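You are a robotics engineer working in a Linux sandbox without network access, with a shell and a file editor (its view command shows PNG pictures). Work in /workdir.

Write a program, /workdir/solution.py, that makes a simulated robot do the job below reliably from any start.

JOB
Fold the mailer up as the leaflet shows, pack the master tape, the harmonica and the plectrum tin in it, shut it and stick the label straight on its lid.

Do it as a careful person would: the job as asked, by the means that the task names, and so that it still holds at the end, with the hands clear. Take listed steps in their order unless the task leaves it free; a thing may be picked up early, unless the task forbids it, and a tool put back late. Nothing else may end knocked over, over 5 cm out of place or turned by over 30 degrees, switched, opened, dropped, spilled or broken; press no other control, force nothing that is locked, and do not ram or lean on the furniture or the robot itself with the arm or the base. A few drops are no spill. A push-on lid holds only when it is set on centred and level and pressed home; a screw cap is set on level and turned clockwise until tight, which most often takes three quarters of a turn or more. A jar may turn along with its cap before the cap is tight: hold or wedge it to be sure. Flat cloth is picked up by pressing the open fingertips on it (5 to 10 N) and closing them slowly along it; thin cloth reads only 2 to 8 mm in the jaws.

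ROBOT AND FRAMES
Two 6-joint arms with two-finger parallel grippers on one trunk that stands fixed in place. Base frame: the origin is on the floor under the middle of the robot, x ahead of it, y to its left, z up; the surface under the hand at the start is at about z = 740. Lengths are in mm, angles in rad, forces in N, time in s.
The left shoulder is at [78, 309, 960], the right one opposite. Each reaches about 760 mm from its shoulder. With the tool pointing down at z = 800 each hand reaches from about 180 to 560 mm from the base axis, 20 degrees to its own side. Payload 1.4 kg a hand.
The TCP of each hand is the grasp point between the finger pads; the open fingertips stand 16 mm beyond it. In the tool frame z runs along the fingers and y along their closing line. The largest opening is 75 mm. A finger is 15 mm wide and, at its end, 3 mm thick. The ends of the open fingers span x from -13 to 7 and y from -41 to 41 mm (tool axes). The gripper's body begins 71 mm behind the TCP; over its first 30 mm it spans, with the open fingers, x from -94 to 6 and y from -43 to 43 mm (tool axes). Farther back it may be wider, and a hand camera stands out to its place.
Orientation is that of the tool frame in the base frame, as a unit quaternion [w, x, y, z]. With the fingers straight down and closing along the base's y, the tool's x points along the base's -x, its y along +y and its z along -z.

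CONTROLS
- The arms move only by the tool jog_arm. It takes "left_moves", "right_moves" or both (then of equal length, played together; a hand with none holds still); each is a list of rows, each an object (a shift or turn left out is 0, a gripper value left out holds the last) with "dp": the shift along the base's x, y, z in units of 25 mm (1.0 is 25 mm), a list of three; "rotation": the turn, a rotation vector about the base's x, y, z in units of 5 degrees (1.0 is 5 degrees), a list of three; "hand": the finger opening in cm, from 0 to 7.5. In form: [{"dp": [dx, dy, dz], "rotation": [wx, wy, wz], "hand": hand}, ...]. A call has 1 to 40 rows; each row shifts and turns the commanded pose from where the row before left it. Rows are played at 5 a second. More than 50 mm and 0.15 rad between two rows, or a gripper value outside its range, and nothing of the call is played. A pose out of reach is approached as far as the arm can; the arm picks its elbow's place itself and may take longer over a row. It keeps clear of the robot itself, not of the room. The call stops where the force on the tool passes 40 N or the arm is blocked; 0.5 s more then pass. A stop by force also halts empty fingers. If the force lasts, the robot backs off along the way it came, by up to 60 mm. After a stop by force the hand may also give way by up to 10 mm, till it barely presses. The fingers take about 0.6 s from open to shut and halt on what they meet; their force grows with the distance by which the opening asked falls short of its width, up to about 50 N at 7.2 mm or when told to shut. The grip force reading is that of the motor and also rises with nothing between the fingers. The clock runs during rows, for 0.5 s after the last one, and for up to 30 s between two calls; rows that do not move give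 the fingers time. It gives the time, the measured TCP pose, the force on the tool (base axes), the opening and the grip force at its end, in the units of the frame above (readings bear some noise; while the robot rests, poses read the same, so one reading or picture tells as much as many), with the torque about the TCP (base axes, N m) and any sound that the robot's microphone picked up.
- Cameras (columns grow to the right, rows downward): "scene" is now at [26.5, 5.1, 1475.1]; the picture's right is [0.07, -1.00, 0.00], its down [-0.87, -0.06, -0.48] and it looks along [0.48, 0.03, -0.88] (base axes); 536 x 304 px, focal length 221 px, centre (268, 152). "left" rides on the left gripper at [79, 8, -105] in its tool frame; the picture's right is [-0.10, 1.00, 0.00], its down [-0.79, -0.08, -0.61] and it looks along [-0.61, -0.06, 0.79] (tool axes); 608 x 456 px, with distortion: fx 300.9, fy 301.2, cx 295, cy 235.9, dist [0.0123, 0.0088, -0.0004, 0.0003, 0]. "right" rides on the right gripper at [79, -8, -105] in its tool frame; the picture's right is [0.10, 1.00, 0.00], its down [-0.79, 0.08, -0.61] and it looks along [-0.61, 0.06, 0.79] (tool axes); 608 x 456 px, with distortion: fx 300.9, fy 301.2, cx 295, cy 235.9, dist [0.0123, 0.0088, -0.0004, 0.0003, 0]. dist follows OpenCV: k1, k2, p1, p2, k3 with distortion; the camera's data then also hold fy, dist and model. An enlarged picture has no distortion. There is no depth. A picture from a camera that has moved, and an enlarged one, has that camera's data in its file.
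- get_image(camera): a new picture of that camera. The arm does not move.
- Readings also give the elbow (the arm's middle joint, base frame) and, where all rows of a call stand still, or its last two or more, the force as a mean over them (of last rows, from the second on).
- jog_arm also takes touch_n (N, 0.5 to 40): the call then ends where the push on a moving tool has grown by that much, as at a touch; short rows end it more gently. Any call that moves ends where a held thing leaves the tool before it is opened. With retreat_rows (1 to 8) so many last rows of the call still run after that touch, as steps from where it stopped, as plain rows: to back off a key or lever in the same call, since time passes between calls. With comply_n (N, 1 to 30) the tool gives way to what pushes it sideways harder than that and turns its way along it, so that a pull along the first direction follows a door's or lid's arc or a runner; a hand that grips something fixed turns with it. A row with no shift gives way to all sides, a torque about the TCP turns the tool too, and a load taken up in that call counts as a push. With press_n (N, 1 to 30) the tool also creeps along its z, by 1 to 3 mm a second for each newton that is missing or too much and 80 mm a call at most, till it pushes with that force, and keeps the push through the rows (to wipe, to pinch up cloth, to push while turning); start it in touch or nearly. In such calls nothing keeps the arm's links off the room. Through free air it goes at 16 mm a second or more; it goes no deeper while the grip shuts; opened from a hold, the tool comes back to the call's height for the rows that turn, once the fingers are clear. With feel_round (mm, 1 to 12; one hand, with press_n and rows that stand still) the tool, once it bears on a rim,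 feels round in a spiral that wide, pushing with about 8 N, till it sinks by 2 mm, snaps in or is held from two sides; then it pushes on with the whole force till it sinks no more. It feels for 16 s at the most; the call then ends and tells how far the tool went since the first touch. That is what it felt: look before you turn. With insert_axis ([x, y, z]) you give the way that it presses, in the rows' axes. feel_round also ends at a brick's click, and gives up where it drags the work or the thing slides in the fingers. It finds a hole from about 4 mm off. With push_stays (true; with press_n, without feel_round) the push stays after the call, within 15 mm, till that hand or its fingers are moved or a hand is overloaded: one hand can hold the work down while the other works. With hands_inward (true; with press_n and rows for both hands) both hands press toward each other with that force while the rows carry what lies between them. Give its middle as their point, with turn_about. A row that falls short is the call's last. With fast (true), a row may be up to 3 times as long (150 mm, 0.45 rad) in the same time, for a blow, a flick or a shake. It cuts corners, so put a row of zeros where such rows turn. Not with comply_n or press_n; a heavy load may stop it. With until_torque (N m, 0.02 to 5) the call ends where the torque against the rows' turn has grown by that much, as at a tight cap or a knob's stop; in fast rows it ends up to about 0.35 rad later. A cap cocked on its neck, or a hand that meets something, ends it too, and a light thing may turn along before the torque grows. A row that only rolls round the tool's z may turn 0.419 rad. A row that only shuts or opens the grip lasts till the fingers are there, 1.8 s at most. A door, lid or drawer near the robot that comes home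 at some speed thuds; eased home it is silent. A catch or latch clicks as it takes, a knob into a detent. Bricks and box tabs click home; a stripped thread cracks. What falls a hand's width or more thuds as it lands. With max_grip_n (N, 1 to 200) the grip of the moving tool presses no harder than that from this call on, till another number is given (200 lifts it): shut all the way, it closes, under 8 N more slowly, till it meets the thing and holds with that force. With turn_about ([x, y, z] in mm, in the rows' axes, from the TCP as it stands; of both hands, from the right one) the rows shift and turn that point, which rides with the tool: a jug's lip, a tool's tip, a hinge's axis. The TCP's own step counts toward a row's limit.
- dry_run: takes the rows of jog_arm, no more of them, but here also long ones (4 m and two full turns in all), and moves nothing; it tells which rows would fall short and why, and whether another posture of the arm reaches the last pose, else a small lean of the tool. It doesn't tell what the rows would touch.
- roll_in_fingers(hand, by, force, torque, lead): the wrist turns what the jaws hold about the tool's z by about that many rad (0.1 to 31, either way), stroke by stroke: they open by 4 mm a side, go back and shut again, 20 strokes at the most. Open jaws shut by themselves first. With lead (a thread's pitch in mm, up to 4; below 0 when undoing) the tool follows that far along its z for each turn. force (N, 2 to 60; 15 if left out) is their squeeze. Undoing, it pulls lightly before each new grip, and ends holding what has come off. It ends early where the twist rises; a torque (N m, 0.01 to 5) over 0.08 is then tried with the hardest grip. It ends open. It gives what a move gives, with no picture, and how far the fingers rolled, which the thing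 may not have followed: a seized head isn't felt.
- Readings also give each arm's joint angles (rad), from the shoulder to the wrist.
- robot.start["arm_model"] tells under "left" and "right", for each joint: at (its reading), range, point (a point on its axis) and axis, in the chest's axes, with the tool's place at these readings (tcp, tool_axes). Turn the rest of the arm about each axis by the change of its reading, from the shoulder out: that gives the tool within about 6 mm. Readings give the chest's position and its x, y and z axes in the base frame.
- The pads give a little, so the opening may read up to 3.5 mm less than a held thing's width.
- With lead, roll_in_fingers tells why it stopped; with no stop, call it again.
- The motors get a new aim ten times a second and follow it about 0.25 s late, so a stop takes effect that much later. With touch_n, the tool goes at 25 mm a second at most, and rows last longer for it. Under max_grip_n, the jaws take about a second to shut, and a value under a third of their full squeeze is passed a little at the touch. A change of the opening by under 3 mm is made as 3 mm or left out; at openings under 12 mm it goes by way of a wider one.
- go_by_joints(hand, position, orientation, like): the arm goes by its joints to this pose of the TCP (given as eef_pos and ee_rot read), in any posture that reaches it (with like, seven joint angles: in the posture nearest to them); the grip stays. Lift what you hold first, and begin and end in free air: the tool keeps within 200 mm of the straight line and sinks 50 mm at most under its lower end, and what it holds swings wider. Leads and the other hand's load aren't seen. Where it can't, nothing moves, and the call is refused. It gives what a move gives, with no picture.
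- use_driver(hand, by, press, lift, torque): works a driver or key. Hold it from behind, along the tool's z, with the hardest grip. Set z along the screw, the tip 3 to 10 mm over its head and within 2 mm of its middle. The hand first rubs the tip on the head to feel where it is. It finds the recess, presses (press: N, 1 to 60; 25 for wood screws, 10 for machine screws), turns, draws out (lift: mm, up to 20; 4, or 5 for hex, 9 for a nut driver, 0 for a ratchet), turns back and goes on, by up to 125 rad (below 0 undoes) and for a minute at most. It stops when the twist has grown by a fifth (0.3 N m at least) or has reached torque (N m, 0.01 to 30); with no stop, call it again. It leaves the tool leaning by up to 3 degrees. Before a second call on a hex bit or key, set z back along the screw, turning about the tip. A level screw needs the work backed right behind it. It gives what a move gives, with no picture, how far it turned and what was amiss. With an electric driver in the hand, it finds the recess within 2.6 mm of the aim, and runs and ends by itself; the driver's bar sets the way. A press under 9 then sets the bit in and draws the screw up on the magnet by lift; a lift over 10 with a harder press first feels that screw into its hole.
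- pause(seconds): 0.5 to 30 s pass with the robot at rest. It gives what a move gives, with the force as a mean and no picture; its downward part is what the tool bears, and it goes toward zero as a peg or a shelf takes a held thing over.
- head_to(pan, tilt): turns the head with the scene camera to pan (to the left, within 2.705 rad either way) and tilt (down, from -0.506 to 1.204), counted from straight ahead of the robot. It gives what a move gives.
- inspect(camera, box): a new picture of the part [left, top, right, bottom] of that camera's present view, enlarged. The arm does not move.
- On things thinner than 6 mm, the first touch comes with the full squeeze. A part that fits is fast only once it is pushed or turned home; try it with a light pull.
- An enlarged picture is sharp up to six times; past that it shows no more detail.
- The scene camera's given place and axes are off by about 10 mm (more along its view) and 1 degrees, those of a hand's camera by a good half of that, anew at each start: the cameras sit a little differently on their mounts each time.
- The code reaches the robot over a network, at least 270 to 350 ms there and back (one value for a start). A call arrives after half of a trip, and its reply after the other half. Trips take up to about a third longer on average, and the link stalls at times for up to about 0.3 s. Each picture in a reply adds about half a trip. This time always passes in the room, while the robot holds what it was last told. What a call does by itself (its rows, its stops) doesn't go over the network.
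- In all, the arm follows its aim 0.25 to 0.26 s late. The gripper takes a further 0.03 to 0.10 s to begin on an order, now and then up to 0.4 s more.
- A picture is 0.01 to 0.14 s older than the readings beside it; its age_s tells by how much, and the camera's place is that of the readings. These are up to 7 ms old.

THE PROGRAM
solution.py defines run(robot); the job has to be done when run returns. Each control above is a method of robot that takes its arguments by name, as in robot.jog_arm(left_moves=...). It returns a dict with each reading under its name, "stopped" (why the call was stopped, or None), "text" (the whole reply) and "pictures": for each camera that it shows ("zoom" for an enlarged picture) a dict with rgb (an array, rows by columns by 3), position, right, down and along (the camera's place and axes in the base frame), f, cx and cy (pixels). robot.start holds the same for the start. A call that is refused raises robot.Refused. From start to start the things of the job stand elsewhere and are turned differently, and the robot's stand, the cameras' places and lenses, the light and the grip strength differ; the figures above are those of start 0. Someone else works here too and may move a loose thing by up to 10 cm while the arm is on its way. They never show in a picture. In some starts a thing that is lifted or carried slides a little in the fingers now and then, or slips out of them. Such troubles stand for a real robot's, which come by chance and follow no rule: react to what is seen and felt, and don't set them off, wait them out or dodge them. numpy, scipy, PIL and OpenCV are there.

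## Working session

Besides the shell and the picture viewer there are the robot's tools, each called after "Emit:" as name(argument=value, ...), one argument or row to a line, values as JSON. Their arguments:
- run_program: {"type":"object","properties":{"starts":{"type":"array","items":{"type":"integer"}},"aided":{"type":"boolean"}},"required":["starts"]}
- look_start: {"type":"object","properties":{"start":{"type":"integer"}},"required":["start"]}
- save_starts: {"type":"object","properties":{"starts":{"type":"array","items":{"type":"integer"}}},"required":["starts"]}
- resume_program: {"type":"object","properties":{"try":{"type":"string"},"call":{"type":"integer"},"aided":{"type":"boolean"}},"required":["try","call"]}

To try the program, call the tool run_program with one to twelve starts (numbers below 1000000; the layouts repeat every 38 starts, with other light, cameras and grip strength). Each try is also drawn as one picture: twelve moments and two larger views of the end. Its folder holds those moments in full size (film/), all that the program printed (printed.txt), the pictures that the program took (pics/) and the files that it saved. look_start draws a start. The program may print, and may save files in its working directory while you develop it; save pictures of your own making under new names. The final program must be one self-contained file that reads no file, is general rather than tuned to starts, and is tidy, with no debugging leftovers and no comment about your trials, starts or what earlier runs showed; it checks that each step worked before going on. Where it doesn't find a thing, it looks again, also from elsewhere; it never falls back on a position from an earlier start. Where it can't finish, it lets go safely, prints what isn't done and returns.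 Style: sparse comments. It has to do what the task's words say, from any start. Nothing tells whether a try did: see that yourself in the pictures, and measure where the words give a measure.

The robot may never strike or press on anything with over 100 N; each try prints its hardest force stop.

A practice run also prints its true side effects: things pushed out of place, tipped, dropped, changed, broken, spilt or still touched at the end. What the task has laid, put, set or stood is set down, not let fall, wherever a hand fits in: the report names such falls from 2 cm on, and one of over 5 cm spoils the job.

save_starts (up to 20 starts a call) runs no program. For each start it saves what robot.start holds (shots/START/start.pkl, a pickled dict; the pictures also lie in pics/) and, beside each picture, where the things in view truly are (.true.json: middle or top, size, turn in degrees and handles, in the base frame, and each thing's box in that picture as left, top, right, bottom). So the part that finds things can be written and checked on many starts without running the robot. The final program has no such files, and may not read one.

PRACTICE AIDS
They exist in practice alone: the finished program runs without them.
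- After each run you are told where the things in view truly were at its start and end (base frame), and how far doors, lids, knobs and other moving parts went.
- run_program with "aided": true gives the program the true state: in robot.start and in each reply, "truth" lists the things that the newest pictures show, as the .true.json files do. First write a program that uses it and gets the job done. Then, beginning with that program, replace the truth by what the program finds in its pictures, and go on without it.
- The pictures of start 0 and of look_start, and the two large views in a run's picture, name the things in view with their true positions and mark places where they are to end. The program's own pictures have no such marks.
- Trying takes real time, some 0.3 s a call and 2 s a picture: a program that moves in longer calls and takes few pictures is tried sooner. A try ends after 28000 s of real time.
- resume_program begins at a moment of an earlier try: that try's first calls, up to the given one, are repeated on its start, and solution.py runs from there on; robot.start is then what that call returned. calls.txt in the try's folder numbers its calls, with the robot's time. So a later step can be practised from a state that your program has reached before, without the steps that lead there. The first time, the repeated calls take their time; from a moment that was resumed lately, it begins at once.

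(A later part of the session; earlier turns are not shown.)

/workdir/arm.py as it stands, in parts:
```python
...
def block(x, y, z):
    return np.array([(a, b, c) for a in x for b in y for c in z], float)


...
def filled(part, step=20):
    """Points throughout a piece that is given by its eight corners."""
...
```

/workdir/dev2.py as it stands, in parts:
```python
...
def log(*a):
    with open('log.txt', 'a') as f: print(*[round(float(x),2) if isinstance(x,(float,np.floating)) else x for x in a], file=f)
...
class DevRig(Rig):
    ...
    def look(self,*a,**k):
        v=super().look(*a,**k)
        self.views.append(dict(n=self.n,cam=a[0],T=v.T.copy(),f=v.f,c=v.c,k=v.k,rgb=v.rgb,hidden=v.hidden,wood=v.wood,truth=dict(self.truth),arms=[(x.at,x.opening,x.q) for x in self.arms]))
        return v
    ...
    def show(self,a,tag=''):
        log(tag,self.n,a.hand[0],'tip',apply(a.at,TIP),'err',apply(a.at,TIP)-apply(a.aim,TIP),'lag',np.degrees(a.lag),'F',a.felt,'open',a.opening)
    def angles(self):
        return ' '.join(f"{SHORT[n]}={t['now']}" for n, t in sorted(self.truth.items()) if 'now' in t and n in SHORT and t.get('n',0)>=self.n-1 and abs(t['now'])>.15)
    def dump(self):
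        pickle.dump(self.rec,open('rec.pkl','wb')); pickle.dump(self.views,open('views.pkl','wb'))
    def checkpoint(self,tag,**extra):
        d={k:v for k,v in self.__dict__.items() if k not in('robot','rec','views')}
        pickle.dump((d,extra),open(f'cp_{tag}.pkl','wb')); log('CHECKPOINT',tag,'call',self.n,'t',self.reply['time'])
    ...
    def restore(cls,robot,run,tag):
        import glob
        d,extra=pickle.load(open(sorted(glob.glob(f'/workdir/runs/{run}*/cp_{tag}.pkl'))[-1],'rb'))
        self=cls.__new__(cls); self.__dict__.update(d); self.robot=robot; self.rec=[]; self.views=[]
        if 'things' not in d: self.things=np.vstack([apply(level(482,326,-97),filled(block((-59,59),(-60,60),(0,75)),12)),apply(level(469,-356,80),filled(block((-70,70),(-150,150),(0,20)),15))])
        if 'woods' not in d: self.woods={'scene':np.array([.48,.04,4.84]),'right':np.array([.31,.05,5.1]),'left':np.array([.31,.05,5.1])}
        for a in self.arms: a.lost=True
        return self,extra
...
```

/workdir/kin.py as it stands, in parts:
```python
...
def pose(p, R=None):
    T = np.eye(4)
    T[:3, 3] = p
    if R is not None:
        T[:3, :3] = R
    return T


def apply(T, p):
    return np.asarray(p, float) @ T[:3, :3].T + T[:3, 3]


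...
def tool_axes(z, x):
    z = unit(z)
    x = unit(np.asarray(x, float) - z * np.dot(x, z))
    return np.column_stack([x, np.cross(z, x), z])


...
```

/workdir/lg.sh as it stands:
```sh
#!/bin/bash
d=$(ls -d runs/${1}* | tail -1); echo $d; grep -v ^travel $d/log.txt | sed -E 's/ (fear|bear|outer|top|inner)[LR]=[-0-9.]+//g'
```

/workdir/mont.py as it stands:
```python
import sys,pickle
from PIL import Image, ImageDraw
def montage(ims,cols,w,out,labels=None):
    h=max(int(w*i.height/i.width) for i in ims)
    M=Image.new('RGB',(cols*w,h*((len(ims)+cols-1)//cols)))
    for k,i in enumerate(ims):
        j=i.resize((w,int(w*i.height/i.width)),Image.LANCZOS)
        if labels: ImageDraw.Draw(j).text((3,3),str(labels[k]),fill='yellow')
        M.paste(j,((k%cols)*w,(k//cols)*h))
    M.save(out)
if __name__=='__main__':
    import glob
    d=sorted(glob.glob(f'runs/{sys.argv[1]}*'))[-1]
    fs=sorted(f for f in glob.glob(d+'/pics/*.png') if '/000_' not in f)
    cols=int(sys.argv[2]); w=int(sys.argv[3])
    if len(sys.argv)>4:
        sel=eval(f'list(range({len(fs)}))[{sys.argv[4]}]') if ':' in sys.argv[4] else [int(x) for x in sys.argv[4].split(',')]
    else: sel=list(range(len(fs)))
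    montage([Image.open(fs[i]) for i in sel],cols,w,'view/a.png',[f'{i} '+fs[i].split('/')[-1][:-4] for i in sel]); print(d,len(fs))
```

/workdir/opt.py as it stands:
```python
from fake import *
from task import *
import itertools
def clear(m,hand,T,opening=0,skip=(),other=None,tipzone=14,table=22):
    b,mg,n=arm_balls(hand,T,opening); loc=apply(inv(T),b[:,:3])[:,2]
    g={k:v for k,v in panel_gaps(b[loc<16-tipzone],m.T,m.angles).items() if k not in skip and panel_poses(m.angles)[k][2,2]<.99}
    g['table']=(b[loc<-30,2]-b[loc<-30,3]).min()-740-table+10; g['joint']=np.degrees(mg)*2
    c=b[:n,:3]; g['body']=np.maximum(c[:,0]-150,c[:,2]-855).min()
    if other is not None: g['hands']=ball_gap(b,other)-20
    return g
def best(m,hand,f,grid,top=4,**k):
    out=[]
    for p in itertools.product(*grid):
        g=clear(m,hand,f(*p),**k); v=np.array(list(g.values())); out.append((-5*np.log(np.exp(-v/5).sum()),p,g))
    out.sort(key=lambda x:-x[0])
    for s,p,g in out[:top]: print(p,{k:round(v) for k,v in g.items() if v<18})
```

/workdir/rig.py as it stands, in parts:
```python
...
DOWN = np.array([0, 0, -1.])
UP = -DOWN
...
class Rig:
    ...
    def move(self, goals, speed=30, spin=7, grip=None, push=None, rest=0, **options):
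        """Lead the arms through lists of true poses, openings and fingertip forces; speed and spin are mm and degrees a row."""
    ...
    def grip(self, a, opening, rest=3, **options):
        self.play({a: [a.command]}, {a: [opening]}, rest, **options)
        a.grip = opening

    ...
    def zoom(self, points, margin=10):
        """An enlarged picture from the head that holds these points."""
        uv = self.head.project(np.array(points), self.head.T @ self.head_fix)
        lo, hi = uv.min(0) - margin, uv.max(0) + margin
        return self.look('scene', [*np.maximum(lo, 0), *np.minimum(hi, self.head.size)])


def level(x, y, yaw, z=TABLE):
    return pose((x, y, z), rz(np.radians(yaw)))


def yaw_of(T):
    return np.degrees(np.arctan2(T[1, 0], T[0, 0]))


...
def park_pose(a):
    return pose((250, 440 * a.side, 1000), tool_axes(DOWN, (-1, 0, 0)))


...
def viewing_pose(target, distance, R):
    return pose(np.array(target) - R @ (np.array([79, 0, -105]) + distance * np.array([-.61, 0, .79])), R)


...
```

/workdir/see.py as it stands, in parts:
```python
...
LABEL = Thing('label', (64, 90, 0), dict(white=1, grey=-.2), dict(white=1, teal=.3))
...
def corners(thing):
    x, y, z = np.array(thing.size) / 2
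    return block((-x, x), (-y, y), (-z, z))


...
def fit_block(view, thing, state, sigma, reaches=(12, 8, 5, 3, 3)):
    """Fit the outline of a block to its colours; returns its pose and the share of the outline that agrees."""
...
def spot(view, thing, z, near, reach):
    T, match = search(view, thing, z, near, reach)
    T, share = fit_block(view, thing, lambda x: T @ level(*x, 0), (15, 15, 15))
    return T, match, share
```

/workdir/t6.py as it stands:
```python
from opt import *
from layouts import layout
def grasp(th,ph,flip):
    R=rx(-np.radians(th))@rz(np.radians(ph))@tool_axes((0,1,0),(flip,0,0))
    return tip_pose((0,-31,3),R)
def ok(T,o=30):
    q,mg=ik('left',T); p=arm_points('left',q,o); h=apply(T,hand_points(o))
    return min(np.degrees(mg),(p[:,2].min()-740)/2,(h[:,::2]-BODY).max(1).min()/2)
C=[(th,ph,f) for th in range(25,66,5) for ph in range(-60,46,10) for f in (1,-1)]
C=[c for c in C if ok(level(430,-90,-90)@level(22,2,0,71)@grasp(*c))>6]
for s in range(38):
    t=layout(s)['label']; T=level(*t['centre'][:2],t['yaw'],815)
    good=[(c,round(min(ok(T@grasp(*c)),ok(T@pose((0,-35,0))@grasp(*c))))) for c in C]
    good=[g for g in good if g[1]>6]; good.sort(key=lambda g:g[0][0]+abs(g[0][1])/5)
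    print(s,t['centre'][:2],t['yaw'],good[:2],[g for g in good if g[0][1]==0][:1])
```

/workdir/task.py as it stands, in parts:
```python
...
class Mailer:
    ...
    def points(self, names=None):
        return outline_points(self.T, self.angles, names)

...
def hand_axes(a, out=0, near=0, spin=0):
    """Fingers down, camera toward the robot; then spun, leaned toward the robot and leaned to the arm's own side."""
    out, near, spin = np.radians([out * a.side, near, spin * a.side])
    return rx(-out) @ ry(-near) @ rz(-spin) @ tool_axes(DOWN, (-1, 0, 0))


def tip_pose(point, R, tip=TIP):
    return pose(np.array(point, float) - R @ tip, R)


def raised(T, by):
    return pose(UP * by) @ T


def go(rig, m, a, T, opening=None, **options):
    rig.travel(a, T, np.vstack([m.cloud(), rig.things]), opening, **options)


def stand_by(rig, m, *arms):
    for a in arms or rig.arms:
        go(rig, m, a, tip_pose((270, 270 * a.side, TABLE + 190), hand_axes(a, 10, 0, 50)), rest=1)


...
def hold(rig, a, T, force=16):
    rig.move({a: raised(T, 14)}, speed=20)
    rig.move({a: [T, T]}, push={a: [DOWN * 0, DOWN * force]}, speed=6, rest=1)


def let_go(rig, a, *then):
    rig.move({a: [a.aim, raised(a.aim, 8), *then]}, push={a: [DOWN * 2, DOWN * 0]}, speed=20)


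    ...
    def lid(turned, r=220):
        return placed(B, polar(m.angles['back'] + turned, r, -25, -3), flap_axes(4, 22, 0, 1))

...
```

```bash
cd /workdir; cat > label.py <<'E'
from pack import *


def label_grasp(pitch, slant, flip):
    """The hand in the frame of the label, whose overhanging end it pinches and bends up by the pitch."""
    return tip_pose((0, -31, 3), rx(-np.radians(pitch)) @ rz(np.radians(slant)) @ tool_axes((0, 1, 0), (flip, 0, 0)))


def take_label(rig, m, T, grasp):
    L = rig.left

    def at(y, z):
        return T @ pose((0, y, z)) @ grasp
    go(rig, m, L, at(-35, 0), 40, rest=1)
    rig.move({L: at(-15, 0)}, speed=10, rest=1); rig.watch('before')
    rig.move({L: at(2, 0)}, speed=6, rest=1); rig.watch('in')
    rig.grip(L, 0, 4); rig.watch('shut')
    rig.move({L: at(1, 14)}, speed=5, rest=1); rig.watch('up')
    rig.move({L: at(10, 40)}, speed=6, rest=1); rig.watch('up')
    rig.move({L: at(10, 80)}, speed=8, rest=1); rig.watch('up')
    rig.move({L: at(-20, 110)}, speed=8, rest=1); rig.watch('up')
E
cat > solution.py <<'E'
import sys
sys.path.insert(0,'/workdir')
from dev2 import *
import task, lid, pack, label
from label import *
task.log=lid.log=pack.log=label.log=log
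def run(robot):
    g,e=DevRig.restore(robot,'054','shut'); L,R=g.arms; m=e['m']
    try:
        go(g,m,L,park_pose(L),75,rest=1)
        v=g.zoom(apply(level(460,330,0),block((-100,100),(-90,90),(0,80))),0)
        T,a,b=spot(v,LABEL,815,(440,330),100); T=T if T[0,1]>0 else T@level(0,0,180,0)
        go(g,m,R,viewing_pose((430,330,830),260,rot(UP,80)@rot((0,1,0),-42)@tool_axes(DOWN,(-1,0,0))),75,rest=1)
        def watch(tag):
            g.look('right',(190,120,400,280)); g.look('left',(120,100,480,370)); t=g.truth['label']; g.show(L,tag); log('   ',t['centre'],t['yaw'],t['tilt'],t['foot_top_z'],g.truth['label feeder']['centre'])
        g.watch=watch
        G=label_grasp(25,-30,1)
        take_label(g,m,T,G)
        del g.watch
        g.checkpoint('taken',m=m,G=G)
    except Failed as e: log(e)
    finally: g.dump()
E
```

```text
(no output)
```

Emit:
resume_program(
  try="054_start21",
  call=280,
  aided=true,
)

```text
start 21: the program ran to its end; ended at 738 s after 27 calls; force stops 0; side effects: post label is still touched; picture: runs/061_start21/film.png
truly, at the start (base frame, mm): mailer middle [402.0, -11.0, 741.0], turned -102.0 degrees; master tape middle [550.0, -368.0, 752.0], turned 83.0 degrees; mailer inside top [406.0, -12.0, 743.0], turned -102.0 degrees; harmonica middle [455.0, -352.0, 753.0], turned 76.0 degrees; plectrum tin middle [369.0, -336.0, 752.0], turned 86.0 degrees; label middle [439.0, 334.0, 815.0], turned -97.0 degrees; label feeder middle [476.0, 329.0, 777.0], turned -97.0 degrees; mailer left inner wall middle [443.0, 181.0, 741.0], turned to 0.0 degrees (shut 90.0, open 0.0); purple post tray middle [463.0, -353.0, 746.0], turned 80.0 degrees; mailer left wall top middle [435.0, 144.0, 741.0],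 turned to 0.0 degrees (shut 90.0, open 0.0); mailer left front ear middle [335.0, 111.0, 741.0], turned to -0.0 degrees (shut 90.0, open 0.0); mailer left outer wall middle [427.0, 106.0, 741.0], turned to -0.0 degrees (shut 90.0, open 0.0); mailer right inner wall middle [362.0, -203.0, 741.0], turned to 0.0 degrees (shut 90.0, open 0.0); mailer front wall middle [313.0, 8.0, 741.0], turned to 0.0 degrees (shut 90.0, open 0.0); mailer left back ear middle [513.0, 74.0, 741.0], turned to 0.0 degrees (shut 90.0, open 0.0)
truly, at the end (base frame, mm): master tape middle [551.0, -372.0, 752.0], turned 85.0 degrees; harmonica middle [456.0, -358.0, 753.0], turned 78.0 degrees; plectrum tin middle [370.0, -345.0, 752.0], turned 88.0 degrees; label middle [417.0, 342.0, 906.0], turned -96.0 degrees; label feeder middle [477.0, 329.0, 777.0], turned -97.0 degrees; mailer left wall top middle [430.0, -17.0, 813.0], turned to 87.9 degrees (shut 90.0, open 0.0); mailer left outer wall middle [430.0, -14.0, 777.0], turned to 89.6 degrees (shut 90.0, open 0.0); mailer lid middle [424.0, -97.0, 810.0], turned to 91.3 degrees (shut 90.0, open 0.0); mailer front wall middle [367.0, -93.0, 777.0], turned to 89.3 degrees (shut 90.0, open 0.0)
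truly, parts that move: mailer left inner wall turns from 90 (shut) to 0 (open) degrees: 0 at the start, 0 to 91.5 on the way, 91.5 at the end; mailer left wall top turns from 90 (shut) to 0 (open) degrees: 0 at the start, 0 to 87.9 on the way, 87.9 at the end; mailer left front ear turns from 90 (shut) to 0 (open) degrees: -0 at the start, -0 to 89.5 on the way, 89.5 at the end; mailer left outer wall turns from 90 (shut) to 0 (open) degrees: -0 at the start, -0 to 89.6 on the way, 89.6 at the end; mailer right inner wall turns from 90 (shut) to 0 (open) degrees: 0 at the start, 0 to 97.7 on the way, 97.7 at the end; mailer front wall turns from 90 (shut) to 0 (open) degrees: 0 at the start, 0 to 89.3 on the way, 89.3 at the end; mailer left back ear turns from 90 (shut) to 0 (open) degrees: 0 at the start, 0 to 0 on the way, 0 at the end; mailer right wall top turns from 90 (shut) to 0 (open) degrees: 81.6 at the start, 81.6 to 81.6 on the way, 81.6 at the end
```

```bash
cd /workdir; ./lg.sh; python3 mont.py $(ls runs | tail -1) 4 400 2:
```

```text
runs/061_start21
before 289 l tip [398.1 334.4 819.3] err [0.9 0.3 1.3] lag [ 0.3  1.1 -0.3 -1.3  1.   1.2] F [-1.4 -1.4  1.5] open 39.5
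    [439.0, 334.0, 815.0] -97.0 0 [814.0, 816.0] [476.0, 329.0, 777.0]
in 292 l tip [414.8 330.7 818. ] err [ 0.7 -1.3 -0. ] lag [ 0.2  1.  -1.1  0.4  0.7 -0.3] F [-1.6 -0.3  1.5] open 39.5
    [439.0, 334.0, 815.0] -97.0 0 [814.0, 816.0] [476.0, 329.0, 777.0]
shut 295 l tip [416.3 331.  824.9] err [ 2.2 -1.1  6.9] lag [ 0.3  1.2 -0.6  0.7  2.6  0.2] F [-3.6 -0.3  3.1] open 0.3
    [441.0, 333.0, 821.0] -97.0 0 [815.0, 828.0] [477.0, 329.0, 777.0]
up 298 l tip [412.9 331.4 832.6] err [-0.2 -0.8  0.6] lag [-0.4 -1.1  0.4  1.   0.8 -0.8] F [ 1.2  1.4 -2.2] open 0.3
    [438.0, 335.0, 825.0] -96.0 11 [815.0, 835.0] [477.0, 329.0, 777.0]
up 301 l tip [422.1 330.5 857.4] err [ 0.1 -0.6 -0.6] lag [ 0.3 -1.2 -0.9  0.9  0.7  0.4] F [-0.3 -0.1 -1.5] open 0.3
    [444.0, 336.0, 837.0] -96.0 31 [815.0, 860.0] [477.0, 329.0, 777.0]
up 304 l tip [422.5 331.  895.8] err [ 0.4 -0.1 -2.2] lag [-0.4 -1.5 -0.7  0.9 -1.  -0.4] F [ 0.1 -0.4 -1.9] open 0.3
    [446.0, 338.0, 876.0] -96.0 33 [852.0, 899.0] [477.0, 329.0, 777.0]
up 307 l tip [393.1 334.4 925.8] err [ 0.9 -0.2 -2.2] lag [-0.5 -1.4 -1.1  1.4 -1.3 -1.1] F [-0.2 -0.5 -2.4] open 0.3
    [417.0, 342.0, 906.0] -96.0 33 [882.0, 929.0] [477.0, 329.0, 777.0]
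CHECKPOINT taken call 307 t 736.5
runs/061_start21 16
```

View /workdir/view/a.png

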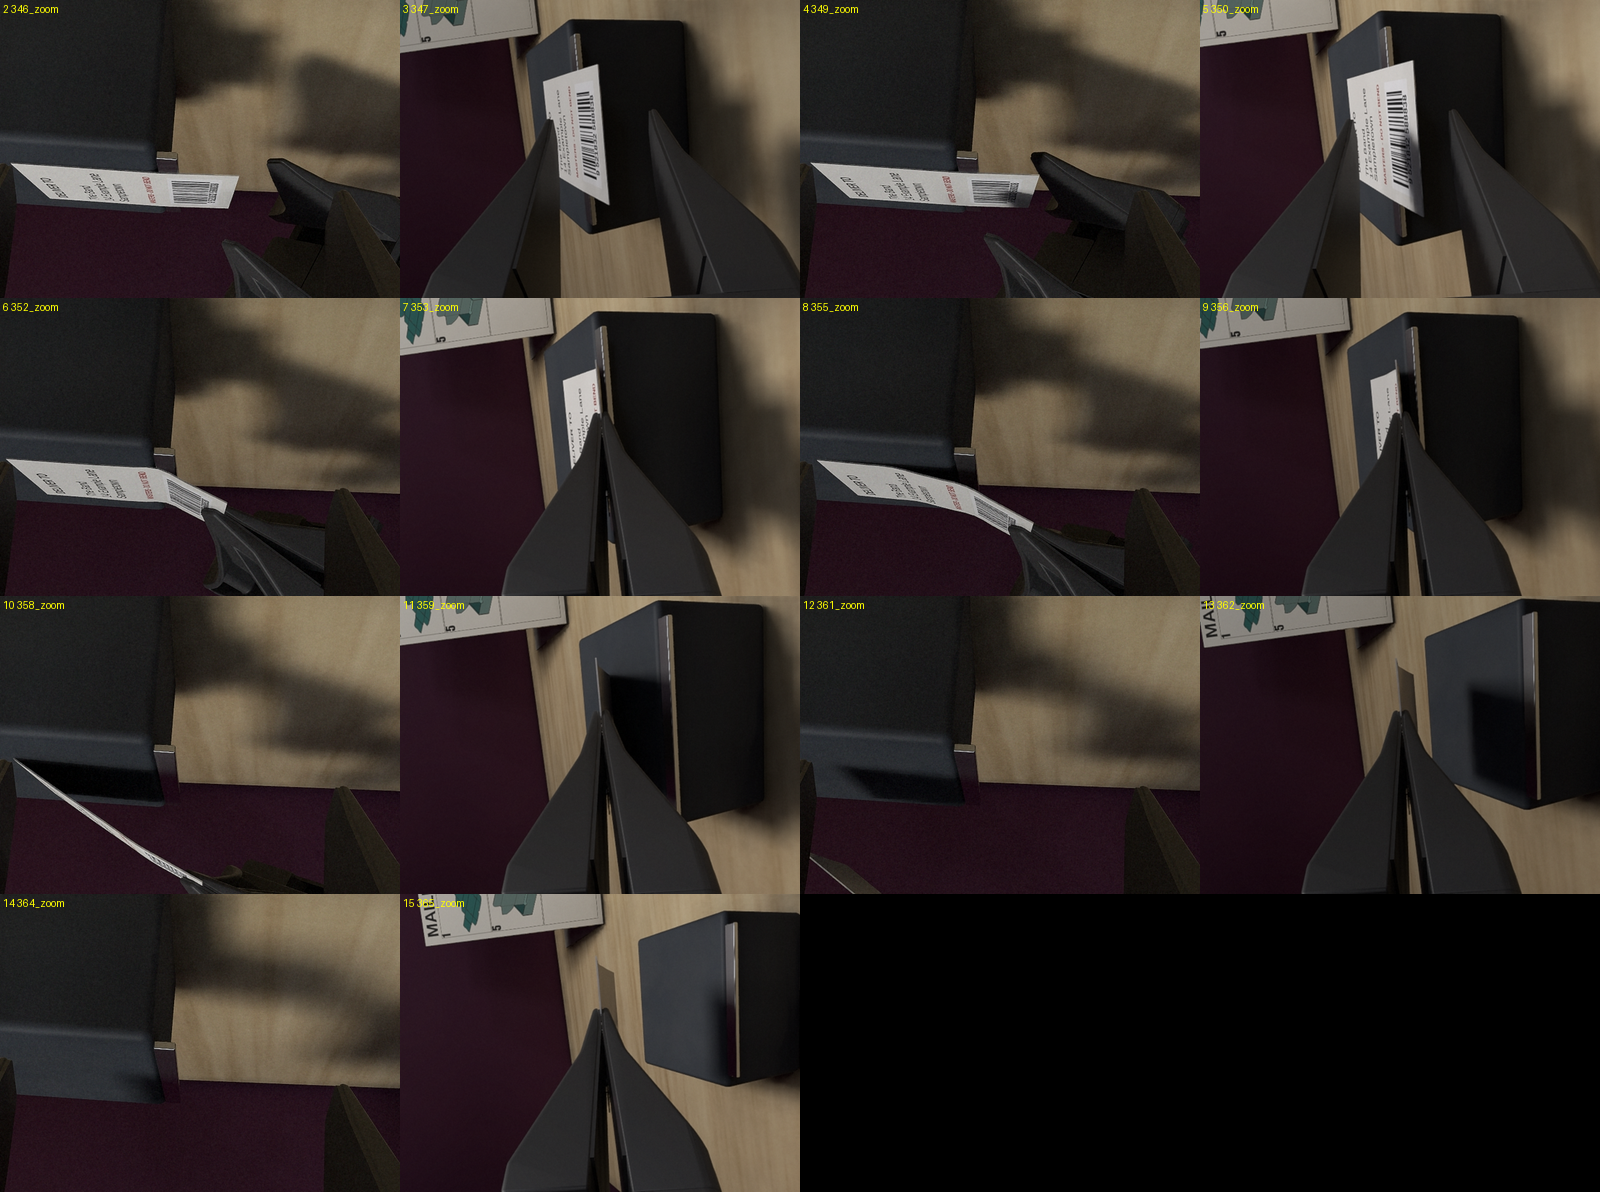

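```bash
cd /workdir; cat >> label.py <<'E'


def label_place(m):
    return m.T @ level(22, 2, 0, 71)


def dab_pose(m, x, y, z=0):
    R = m.T[:3, :3] @ rz(np.pi / 2) @ hand_axes_right
    return tip_pose(apply(label_place(m), (x, y, z)), R)


def lay_label(rig, m, grasp):
    L, R = rig.arms

    def at(y, z):
        return label_place(m) @ pose((0, y, z)) @ grasp

    def dab(x, y, z=0):
        return tip_pose(apply(label_place(m), (x, y, z)), hand_axes(R, 35, 0, 70))
    go(rig, m, L, at(10, 60), rest=1); rig.watch('hover')
    rig.move({L: at(10, 40)}, speed=6, rest=1); rig.watch('touch')
    rig.move({L: [at(3, 25), at(-1, 12)]}, speed=5, rest=1); rig.watch('low')
    rig.move({L: at(-2, 4)}, speed=5, rest=1); rig.watch('down')
    go(rig, m, R, dab(5, 18, 45), 0)
    hold(rig, R, dab(5, 18), 6); rig.watch('press')
    rig.move({L: at(-2, 8)}, grip={L: 12}, rest=3); rig.watch('open')
    rig.move({L: at(-14, 5)}, speed=5, rest=1); rig.watch('back')
    rig.move({L: at(-40, 3)}, speed=6, rest=1); rig.watch('back')
    rig.move({L: at(-60, 30)}, speed=15, rest=1)
    let_go(rig, R, dab(5, 18, 60))
    stand_by(rig, m); rig.watch('off')
E
cat > solution.py <<'E'
import sys
sys.path.insert(0,'/workdir')
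from dev2 import *
import task, lid, pack, label
from label import *
task.log=lid.log=pack.log=label.log=log
def run(robot):
    g,e=DevRig.restore(robot,'061','taken'); L,R=g.arms; m=e['m']; G=e['G']
    try:
        L.lost=False
        L.load=apply(inv(G)@pose((0,-35,0),rx(-.58))@pose((0,35,0)),filled(corners(LABEL)))
        go(g,m,R,viewing_pose(apply(label_place(m),(0,0,10)),230,rot(UP,100)@rot((0,1,0),-22)@tool_axes(DOWN,(-1,0,0))),75,rest=1)
        def watch(tag):
            g.zoom(m.points(),0); g.look('right',(150,100,440,320)); t=g.truth['label']; g.show(L,tag); log('   ',t['centre'],t['yaw'],t['tilt'],t['foot_top_z'],g.truth['mailer lid']['centre'],g.truth['mailer lid'].get('yaw'),g.angles())
        g.watch=watch
        lay_label(g,m,G)
        del g.watch
        g.checkpoint('laid',m=m,G=G)
    except Failed as e: log(e)
    finally: g.dump()
E
```

```text
(no output)
```

Emit:
resume_program(
  try="061_start21",
  call=307,
  aided=true,
)

```text
start 21: the program ran to its end; ended at 777 s after 30 calls; force stops 0; side effects: none; picture: runs/062_start21/film.png
truly, at the start (base frame, mm): mailer middle [402.0, -11.0, 741.0], turned -102.0 degrees; master tape middle [550.0, -368.0, 752.0], turned 83.0 degrees; mailer inside top [406.0, -12.0, 743.0], turned -102.0 degrees; harmonica middle [455.0, -352.0, 753.0], turned 76.0 degrees; plectrum tin middle [369.0, -336.0, 752.0], turned 86.0 degrees; label middle [439.0, 334.0, 815.0], turned -97.0 degrees; label feeder middle [476.0, 329.0, 777.0], turned -97.0 degrees; mailer left inner wall middle [443.0, 181.0, 741.0], turned to 0.0 degrees (shut 90.0, open 0.0); purple post tray middle [463.0, -353.0, 746.0], turned 80.0 degrees; mailer left wall top middle [435.0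, 144.0, 741.0], turned to 0.0 degrees (shut 90.0, open 0.0); mailer left front ear middle [335.0, 111.0, 741.0], turned to -0.0 degrees (shut 90.0, open 0.0); mailer left outer wall middle [427.0, 106.0, 741.0], turned to -0.0 degrees (shut 90.0, open 0.0); mailer right inner wall middle [362.0, -203.0, 741.0], turned to 0.0 degrees (shut 90.0, open 0.0); mailer front wall middle [313.0, 8.0, 741.0], turned to 0.0 degrees (shut 90.0, open 0.0); mailer left back ear middle [513.0, 74.0, 741.0], turned to 0.0 degrees (shut 90.0, open 0.0)
truly, at the end (base frame, mm): master tape middle [551.0, -372.0, 752.0], turned 85.0 degrees; harmonica middle [456.0, -358.0, 753.0], turned 78.0 degrees; plectrum tin middle [370.0, -345.0, 752.0], turned 88.0 degrees; label middle [427.0, -112.0, 812.0], turned -93.0 degrees; mailer lid middle [426.0, -102.0, 810.0], turned to 91.4 degrees (shut 90.0, open 0.0); mailer front wall middle [369.0, -97.0, 777.0], turned to 89.3 degrees (shut 90.0, open 0.0); mailer right wall top middle [419.0, -182.0, 813.0], turned to 81.6 degrees (shut 90.0, open 0.0); mailer tuck flap middle [372.0, -97.0, 776.0], turned to 88.3 degrees (shut 90.0, open 0.0); mailer right lid wing middle [422.0, -170.0, 784.0], turned to 97.5 degrees (shut 90.0, open 0.0); mailer right inner wall middle [419.0, -178.0, 779.0], turned to 97.8 degrees (shut 90.0, open 0.0); mailer back wall middle [481.0, -106.0, 777.0], turned to 91.0 degrees (shut 90.0, open 0.0); mailer right outer wall middle [419.0, -185.0, 777.0], turned to 89.7 degrees (shut 90.0, open 0.0); mailer left front ear middle [400.0, -19.0, 776.0], turned to 89.6 degrees (shut 90.0, open 0.0); mailer left wall top middle [432.0, -22.0, 813.0], turned to 87.8 degrees (shut 90.0, open 0.0); mailer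 left inner wall middle [432.0, -26.0, 778.0], turned to 91.6 degrees (shut 90.0, open 0.0); mailer left outer wall middle [432.0, -18.0, 777.0], turned to 89.6 degrees (shut 90.0, open 0.0)
truly, parts that move: mailer left inner wall turns from 90 (shut) to 0 (open) degrees: 0 at the start, 0 to 91.6 on the way, 91.6 at the end; mailer left wall top turns from 90 (shut) to 0 (open) degrees: 0 at the start, 0 to 87.9 on the way, 87.8 at the end; mailer left front ear turns from 90 (shut) to 0 (open) degrees: -0 at the start, -0 to 89.7 on the way, 89.6 at the end; mailer left outer wall turns from 90 (shut) to 0 (open) degrees: -0 at the start, -0 to 89.6 on the way, 89.6 at the end; mailer right inner wall turns from 90 (shut) to 0 (open) degrees: 0 at the start, 0 to 97.8 on the way, 97.8 at the end; mailer front wall turns from 90 (shut) to 0 (open) degrees: 0 at the start, 0 to 89.3 on the way, 89.3 at the end; mailer left back ear turns from 90 (shut) to 0 (open) degrees: 0 at the start, 0 to 0 on the way, 0 at the end; mailer right wall top turns from 90 (shut) to 0 (open) degrees: 81.6 at the start, 81.6 to 81.6 on the way, 81.6 at the end
```

```bash
cd /workdir; ./lg.sh | cut -c1-200; python3 mont.py $(ls runs | tail -1) 4 400 2:
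```

```text
runs/062_start21
hover 312 l tip [ 406.4 -125.   875.9] err [-2.1 -4.4  1.9] lag [ 0.1  0.8 -0.5 -0.9  1.   0.7] F [-0.1  1.3  1.9] open 0.3
    [433.0, -115.0, 856.0] -94.0 32 [833.0, 879.0] [424.0, -97.0, 810.0] None back=91.0 front=89.3 wingL=89.2 lid=91.3 wingR=97.5 tuck=88.3
touch 315 l tip [ 410.2 -120.   854. ] err [ 1.6  0.7 -0. ] lag [-0.2  0.7  0.3 -0.5  0.7  0.5] F [ 1.1 -0.5  1.4] open 0.3
    [436.0, -109.0, 835.0] -93.0 29 [814.0, 856.0] [424.0, -97.0, 810.0] None back=91.0 front=89.3 wingL=89.2 lid=91.3 wingR=97.5 tuck=88.3
low 318 l tip [ 396.1 -120.5  828. ] err [-1.5 -0.6  2. ] lag [ 0.2  1.1  0.3 -0.6  0.3  0.5] F [1.1 0.6 1.8] open 0.3
    [427.0, -108.0, 822.0] -93.0 5 [813.0, 830.0] [423.0, -96.0, 810.0] None back=91.0 front=89.3 wingL=89.2 lid=91.3 wingR=97.5 tuck=88.3
down 321 l tip [ 399.6 -122.2  829.5] err [ 3.  -2.4 11.5] lag [-0.1  1.7 -0.7 -0.  -0.7  0.8] F [-2.   1.2  4. ] open 0.3
    [430.0, -111.0, 824.0] -93.0 6 [815.0, 832.0] [426.0, -100.0, 812.0] None back=91.0 front=89.3 wingL=89.2 lid=91.3 wingR=97.5 tuck=88.3
press 326 l tip [ 400.  -122.6  829.9] err [ 3.4 -2.8 11.9] lag [-0.   1.5 -0.6  0.4 -0.6  0.9] F [-1.3  1.4  4. ] open 0.3
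    [429.0, -111.0, 822.0] -93.0 13 [812.0, 832.0] [426.0, -101.0, 810.0] None back=91.0 front=89.3 wingL=89.2 lid=91.4 wingR=97.5 tuck=88.2
open 329 l tip [ 399.1 -120.5  828.5] err [ 2.5 -0.6  6.5] lag [-0.2 -0.9  0.5  1.8 -0.8  0.7] F [ 1.6 -1.5 -0.5] open 12.2
    [427.0, -112.0, 817.0] -93.0 1 [812.0, 822.0] [426.0, -101.0, 810.0] None back=91.1 front=89.3 wingL=89.2 lid=91.4 wingR=97.5 tuck=88.3
back 332 l tip [ 385.3 -120.   823.1] err [ 0.7 -1.1  4.1] lag [ 0.4  1.   0.5 -0.3  0.7  0.5] F [ 0.9 -0.7  1.9] open 12.2
    [427.0, -111.0, 814.0] -93.0 1 [810.0, 819.0] [426.0, -101.0, 810.0] None back=91.0 front=89.3 wingL=89.2 lid=91.4 wingR=97.5 tuck=88.3
back 335 l tip [ 358.1 -118.5  818. ] err [-0.6 -1.4  1. ] lag [ 0.2 -1.5  0.7 -1.   0.4  0.5] F [ 2.4 -0.9 -1.5] open 12.2
    [427.0, -111.0, 814.0] -93.0 1 [810.0, 818.0] [426.0, -101.0, 810.0] None back=91.0 front=89.3 wingL=89.2 lid=91.4 wingR=97.5 tuck=88.3
the left arm found no free way
runs/062_start21 17
```

View /workdir/view/a.png

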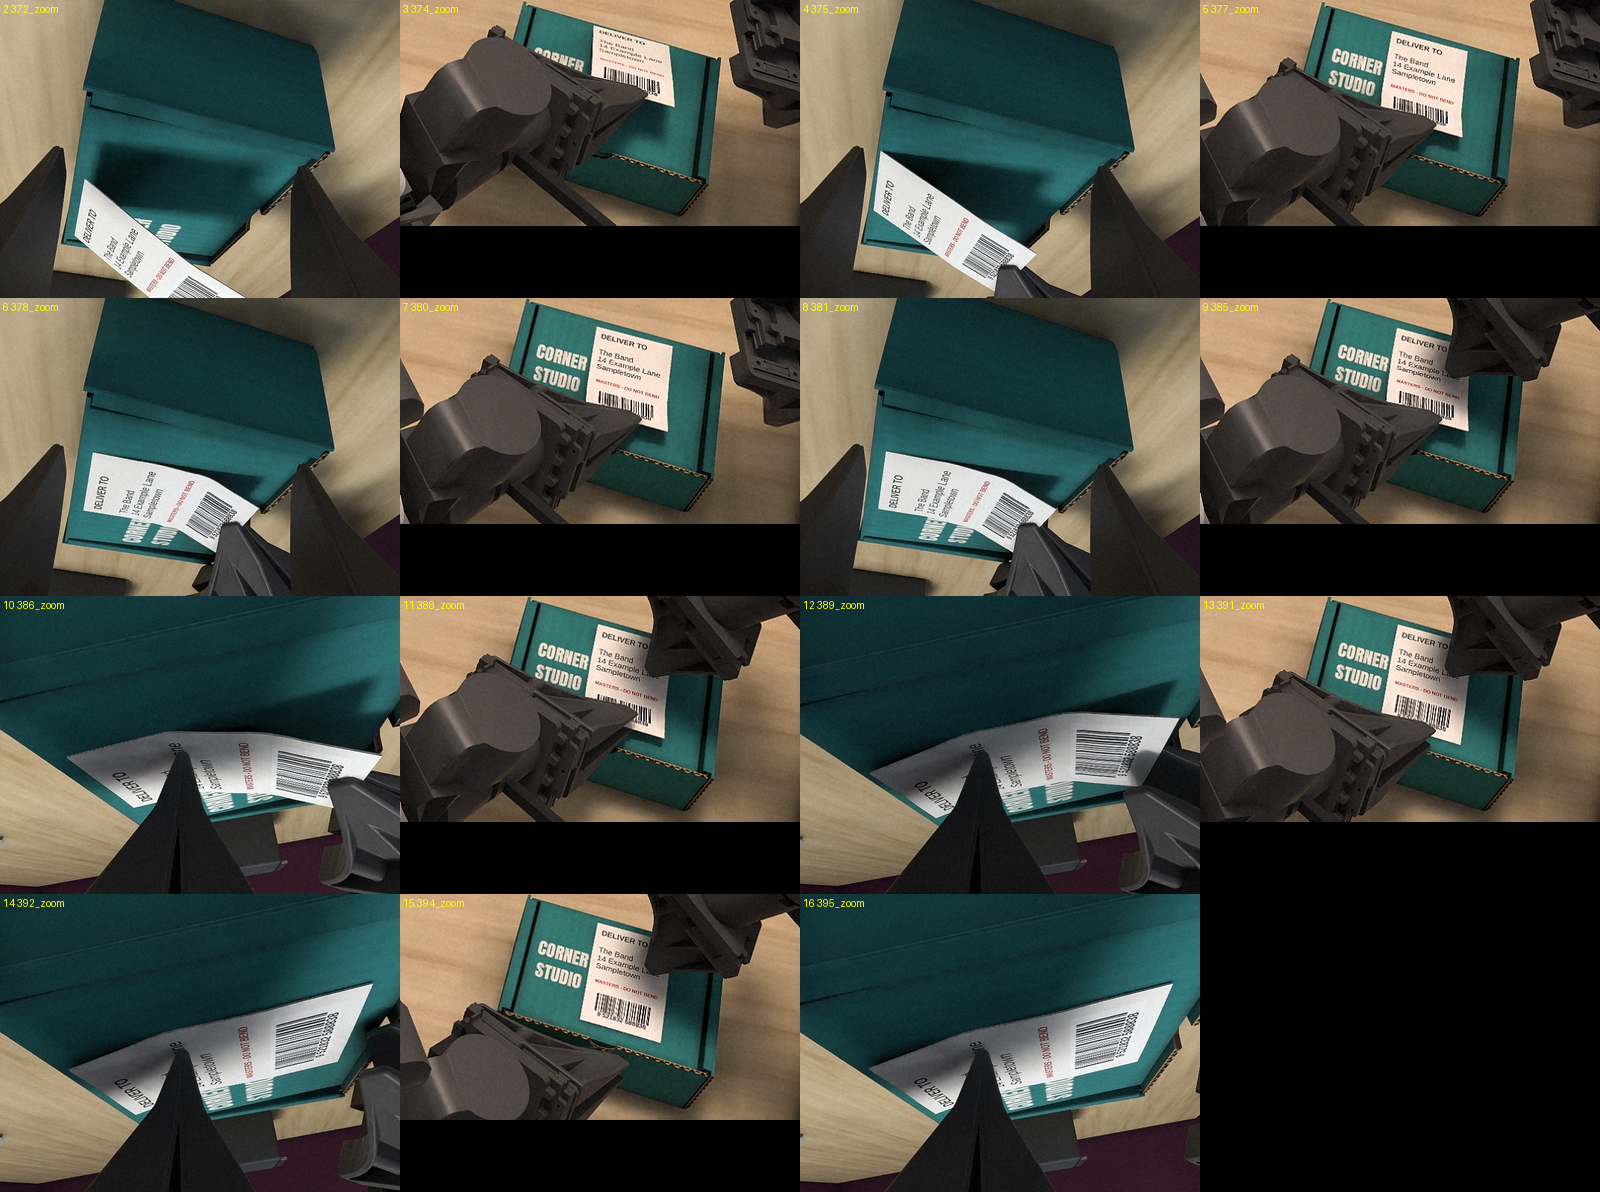

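```bash
cd /workdir
cat > label.py <<'E'
from pack import *


def bent(angle):
    """The label's near end, turned up about the feeder's lip."""
    return pose((0, -15, 0), rx(-np.radians(angle))) @ pose((0, 15, 0))


def label_grasp(slant, flip):
    """The hand in the frame of the label's near end."""
    return tip_pose((0, -30, 0), rz(np.radians(slant)) @ tool_axes((0, 1, 0), (flip, 0, 0)))


def label_place(box):
    return box @ level(22, 2, 0, 71)


def take_label(rig, m, T, grasp, pitch):
    L = rig.left

    def at(y, z):
        return T @ pose((0, y, z)) @ bent(pitch) @ grasp
    go(rig, m, L, at(-35, -2), 40, rest=1)
    rig.move({L: [at(-15, -2), at(2, -2)]}, speed=7, rest=1)
    rig.move({L: at(0, 0)}, grip={L: 0}, rest=4)
    rig.move({L: [at(0, 12), at(8, 36), at(8, 75), at(-20, 100)]}, speed=7)
    L.load = apply(inv(grasp) @ bent(8), filled(corners(LABEL)))


def lay_label(rig, m, grasp, pitch):
    L, R = rig.arms
    touch = 75 * np.sin(np.radians(pitch + 7))

    def at(y, z):
        return label_place(m.T) @ pose((0, y, z)) @ bent(pitch) @ grasp
    ahead = 75 - 75 * np.cos(np.radians(pitch + 7))
    go(rig, m, L, at(ahead, touch + 20), rest=1)
    for _ in range(2):
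        view = rig.zoom(apply(label_place(m.T), block((-70, 70), (-70, 70), (0, 60))), 0)
        held = L.at @ inv(grasp)
        T, share = fit_block(view, LABEL, lambda x: held @ level(*x[:3], 0) @ bent(8 + x[3]), (8, 4, 6, 2))
        slip = inv(held) @ T
        log('held label', slip[:3, 3], yaw_of(slip), share, T[:3, 3], yaw_of(T), rig.truth['label'])
        grasp = inv(level(*slip[:2, 3], yaw_of(slip), 0)) @ grasp
        rig.move({L: at(ahead, touch + 20)}, speed=8, rest=1)
    rig.move({L: [at(ahead, touch), at(ahead * .55, touch * .65), at(2, 13)]}, speed=5, rest=1); rig.watch('low')
    rest = tip_pose(apply(label_place(m.T), (3, 30, 0)), hand_axes(R, 35, 0, 70))
    go(rig, m, R, raised(rest, 45), 0)
    hold(rig, R, rest, 6); rig.watch('press')
    L.load = L.load[:0]
    rig.move({L: at(2, 16)}, grip={L: 12}, rest=3)
    rig.move({L: [at(-12, 11), at(-35, 9), at(-55, 35)]}, speed=6); rig.watch('back')
    stand_by(rig, m, L)
    let_go(rig, R, raised(rest, 40))


def press_label(rig, m):
    R = rig.right

    def at(y, z=0):
        return tip_pose(apply(label_place(m.T), (0, y, z)), m.T[:3, :3] @ rz(np.pi / 2) @ hand_axes(R, 0, 15))
    go(rig, m, R, at(30, 40), 28)
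    for y in (30, 0, -30):
        hold(rig, R, at(y), 8)
        rig.move({}, rest=4, push={R: R.push}); rig.watch('dab')
        let_go(rig, R, at(y, 14))
    rig.move({R: at(-30, 50)})
E
cat > solution.py <<'E'
import sys
sys.path.insert(0,'/workdir')
from dev2 import *
import task, lid, pack, label
from label import *
task.log=lid.log=pack.log=label.log=log
def run(robot):
    g,e=DevRig.restore(robot,'054','shut'); L,R=g.arms; m=e['m']
    try:
        def watch(tag):
            g.zoom(m.points(),0); t=g.truth['label']; g.show(L,tag); log('   ',t['centre'],t['yaw'],t['tilt'],t['foot_top_z'],g.truth['mailer lid']['centre'],g.angles())
        g.watch=watch
        go(g,m,L,park_pose(L),75,rest=1)
        v=g.zoom(apply(level(460,330,0),block((-100,100),(-90,90),(0,80))),0)
        T,a,b=spot(v,LABEL,815,(440,330),100); T=T if T[0,1]>0 else T@level(0,0,180,0)
        G=label_grasp(-30,1)
        take_label(g,m,T,G,27); lay_label(g,m,G,27); press_label(g,m); stand_by(g,m); watch('end')
        rest=tip_pose(apply(m.T,(-55,0,71)),hand_axes(L,36,0,90)); go(g,m,L,raised(rest,40),0); hold(g,L,rest,9)
        for y in (-30,30):
            p=tip_pose(apply(label_place(m.T),(0,y,0)),hand_axes(R,30,0,70)); go(g,m,R,raised(p,40),0); hold(g,R,p,2.5)
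            g.move({R:pose((0,-20,0))@p},push={R:(0,-1.5,-2.5)},speed=5,rest=2); g.show(R,'drag'); let_go(g,R,pose((0,-20,40))@p); watch('probe')
    except Failed as e: log(e)
    finally: g.dump()
E
```

```text
(no output)
```

Emit:
resume_program(
  try="054_start21",
  call=280,
  aided=true,
)

```text
start 21: the program ran to its end; ended at 814 s after 59 calls; force stops 0; side effects: post box lid is still touched; picture: runs/063_start21/film.png
truly, at the start (base frame, mm): mailer middle [402.0, -11.0, 741.0], turned -102.0 degrees; master tape middle [550.0, -368.0, 752.0], turned 83.0 degrees; mailer inside top [406.0, -12.0, 743.0], turned -102.0 degrees; harmonica middle [455.0, -352.0, 753.0], turned 76.0 degrees; plectrum tin middle [369.0, -336.0, 752.0], turned 86.0 degrees; label middle [439.0, 334.0, 815.0], turned -97.0 degrees; label feeder middle [476.0, 329.0, 777.0], turned -97.0 degrees; mailer left inner wall middle [443.0, 181.0, 741.0], turned to 0.0 degrees (shut 90.0, open 0.0); purple post tray middle [463.0, -353.0, 746.0], turned 80.0 degrees; mailer left wall top middle [435.0, 144.0, 741.0], turned to 0.0 degrees (shut 90.0, open 0.0); mailer left front ear middle [335.0, 111.0, 741.0], turned to -0.0 degrees (shut 90.0, open 0.0); mailer left outer wall middle [427.0, 106.0, 741.0], turned to -0.0 degrees (shut 90.0, open 0.0); mailer right inner wall middle [362.0, -203.0, 741.0], turned to 0.0 degrees (shut 90.0, open 0.0); mailer front wall middle [313.0, 8.0, 741.0], turned to 0.0 degrees (shut 90.0, open 0.0); mailer left back ear middle [513.0, 74.0, 741.0], turned to 0.0 degrees (shut 90.0, open 0.0)
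truly, at the end (base frame, mm): mailer middle [423.0, -97.0, 741.0], turned -95.0 degrees; master tape middle [551.0, -372.0, 752.0], turned 85.0 degrees; harmonica middle [456.0, -358.0, 753.0], turned 78.0 degrees; plectrum tin middle [370.0, -345.0, 752.0], turned 88.0 degrees; label middle [428.0, -122.0, 812.0], turned -96.0 degrees; mailer left wall top middle [430.0, -17.0, 813.0], turned to 87.9 degrees (shut 90.0, open 0.0); mailer left lid wing middle [431.0, -25.0, 784.0], turned to 89.2 degrees (shut 90.0, open 0.0); mailer left inner wall middle [430.0, -21.0, 778.0], turned to 91.6 degrees (shut 90.0, open 0.0); mailer left outer wall middle [430.0, -14.0, 777.0], turned to 89.6 degrees (shut 90.0, open 0.0); mailer left front ear middle [398.0, -15.0, 776.0], turned to 89.5 degrees (shut 90.0, open 0.0); mailer lid middle [424.0, -97.0, 810.0], turned to 91.5 degrees (shut 90.0, open 0.0); mailer right wall top middle [416.0, -177.0, 813.0], turned to 81.6 degrees (shut 90.0, open 0.0); mailer right lid wing middle [419.0, -166.0, 784.0], turned to 97.5 degrees (shut 90.0, open 0.0); mailer tuck flap middle [370.0, -93.0, 776.0], turned to 88.1 degrees (shut 90.0, open 0.0); mailer front wall middle [367.0, -93.0, 777.0], turned to 89.4 degrees (shut 90.0, open 0.0); mailer back wall middle [479.0, -102.0, 777.0], turned to 90.9 degrees (shut 90.0, open 0.0)
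truly, parts that move: mailer left inner wall turns from 90 (shut) to 0 (open) degrees: 0 at the start, 0 to 91.6 on the way, 91.6 at the end; mailer left wall top turns from 90 (shut) to 0 (open) degrees: 0 at the start, 0 to 87.9 on the way, 87.9 at the end; mailer left front ear turns from 90 (shut) to 0 (open) degrees: -0 at the start, -0 to 89.5 on the way, 89.5 at the end; mailer left outer wall turns from 90 (shut) to 0 (open) degrees: -0 at the start, -0 to 89.6 on the way, 89.6 at the end; mailer right inner wall turns from 90 (shut) to 0 (open) degrees: 0 at the start, 0 to 97.8 on the way, 97.8 at the end; mailer front wall turns from 90 (shut) to 0 (open) degrees: 0 at the start, 0 to 89.4 on the way, 89.4 at the end; mailer left back ear turns from 90 (shut) to 0 (open) degrees: 0 at the start, 0 to 0 on the way, 0 at the end; mailer right wall top turns from 90 (shut) to 0 (open) degrees: 81.6 at the start, 81.6 to 81.6 on the way, 81.6 at the end
```

```bash
cd /workdir; ./lg.sh | cut -c1-260; python3 mont.py $(ls runs | tail -1) 4 400 2:
```

```text
runs/063_start21
held label [-11.1  -1.4  -1.4] 0.64 0.98 [ 435.8 -117.7  870.8] -94.24 {'name': 'label', 'centre': [434.0, -116.0, 866.0], 'size': [64.0, 90.0, 0.0], 'yaw': -95.0, 'tilt': 34, 'foot_top_z': [842.0, 890.0], 'n': 289}
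held label [-0.5 -1.5 -1.4] 0.06 1.0 [ 436.4 -124.2  868.5] -94.04 {'name': 'label', 'centre': [436.0, -123.0, 862.0], 'size': [64.0, 90.0, 0.0], 'yaw': -95.0, 'tilt': 34, 'foot_top_z': [838.0, 887.0], 'n': 291}
low 294 l tip [ 404.3 -133.5  831.6] err [-0.5 -1.8  2. ] lag [ 0.3  1.4  0.9 -1.8  0.7 -0.3] F [0.5 0.1 1.5] open 0.3
    [431.0, -123.0, 825.0] -95.0 12 [814.0, 836.0] [424.0, -97.0, 810.0] back=91.0 front=89.3 wingL=89.2 lid=91.3 wingR=97.5 tuck=88.3
press 299 l tip [ 403.7 -133.6  831.4] err [-1.1 -1.9  1.9] lag [ 0.2  1.4  0.7 -1.5  0.7 -0.3] F [ 0.8 -0.7  1.6] open 0.3
    [430.0, -122.0, 824.0] -95.0 17 [813.0, 836.0] [424.0, -97.0, 810.0] back=91.0 front=89.3 wingL=89.2 lid=91.4 wingR=97.5
  TIGHT 301 hands 79 joint margins [ 3.3 52.1]
back 302 l tip [ 348.1 -129.3  852.9] err [ 0.2 -1.8  1.4] lag [ 0.3 -1.2  1.   0.6  0.7  0.6] F [ 0.6 -1.7 -2.1] open 12.2
    [428.0, -122.0, 816.0] -95.0 7 [813.0, 819.0] [424.0, -97.0, 810.0] back=91.0 front=89.3 wingL=89.2 lid=91.4 wingR=97.5
dab 309 l tip [270.7 272.  932.3] err [0.7 2.  2.3] lag [-0.1 -0.7 -0.6  0.2  0.5 -0.5] F [ 0.2 -0.6 -1. ] open 12.2
    [428.0, -122.0, 812.0] -96.0 2 [810.0, 814.0] [424.0, -97.0, 810.0] back=91.0 front=89.4 wingL=89.2 lid=91.4 wingR=97.5 tuck=88.2
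dab 314 l tip [271.2 272.6 933.1] err [1.2 2.6 3.1] lag [ 0.1 -0.5 -0.5  0.2  0.6 -0.3] F [ 0.4 -0.7 -0.8] open 12.2
    [428.0, -122.0, 812.0] -96.0 2 [810.0, 814.0] [424.0, -97.0, 810.0] back=91.0 front=89.4 wingL=89.2 lid=91.4 wingR=97.5 tuck=88.2
dab 319 l tip [271.6 273.  933.6] err [1.6 3.  3.6] lag [ 0.1 -0.6 -0.4  0.1  0.4 -0.3] F [ 0.5 -0.1 -0.6] open 12.2
    [428.0, -122.0, 812.0] -96.0 2 [810.0, 814.0] [424.0, -97.0, 810.0] back=91.0 front=89.4 wingL=89.2 lid=91.4 wingR=97.5 tuck=88.2
end 324 l tip [270.2 271.5 932.3] err [0.2 1.5 2.3] lag [ 0.4  0.9  0.8 -0.8 -0.4  0.6] F [-0.3  0.6  1.7] open 12.2
    [428.0, -122.0, 812.0] -96.0 2 [810.0, 814.0] [424.0, -97.0, 810.0] back=91.0 front=89.4 lid=91.4 wingR=97.5 tuck=88.2
  TIGHT 328 hands 10 joint margins [58.3 49.8]
  TIGHT 329 hands 1 joint margins [58.3 54.6]
  TIGHT 330 hands 1 joint margins [58. 57.]
  TIGHT 331 hands 9 joint margins [57.9 56.4]
drag 331 r tip [ 396.  -142.6  811.2] err [-3.6 -2.6  0.2] lag [-0.7 -0.3  0.8  1.   0.9 -0.8] F [1.6 1.9 0.8] open 0.0
  TIGHT 332 hands 28 joint margins [57.9 49.1]
probe 333 l tip [431.7 -46.3 810.7] err [-1.4 -1.  -0.3] lag [0.2 3.9 2.3 3.9 2.4 0. ] F [ 1.   0.8 12. ] open 0.0
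    [428.0, -122.0, 812.0] -96.0 2 [810.0, 814.0] [424.0, -97.0, 810.0] front=89.4 wingL=89.2 lid=91.5 wingR=97.5 tuck=88.1
  TIGHT 334 hands 14 joint margins [57.9 42.7]
  TIGHT 335 hands 1 joint margins [57.9 47.3]
  TIGHT 336 hands 3 joint margins [57.9 50.3]
  TIGHT 337 hands 9 joint margins [57.9 49.4]
drag 337 r tip [ 460.1 -138.   813.6] err [0.7 6.4 2.6] lag [-1.  -0.6  1.3  1.9  2.8 -0.8] F [2.6 3.1 1.9] open 0.0
probe 339 l tip [431.6 -46.4 810.7] err [-1.5 -1.2 -0.3] lag [0.2 3.9 2.3 3.9 2.4 0. ] F [ 0.5  0.2 11.8] open 0.0
    [428.0, -122.0, 812.0] -96.0 2 [810.0, 814.0] [424.0, -97.0, 810.0] back=90.9 front=89.4 wingL=89.2 lid=91.5 wingR=97.5 tuck=88.1
runs/063_start21 13
```

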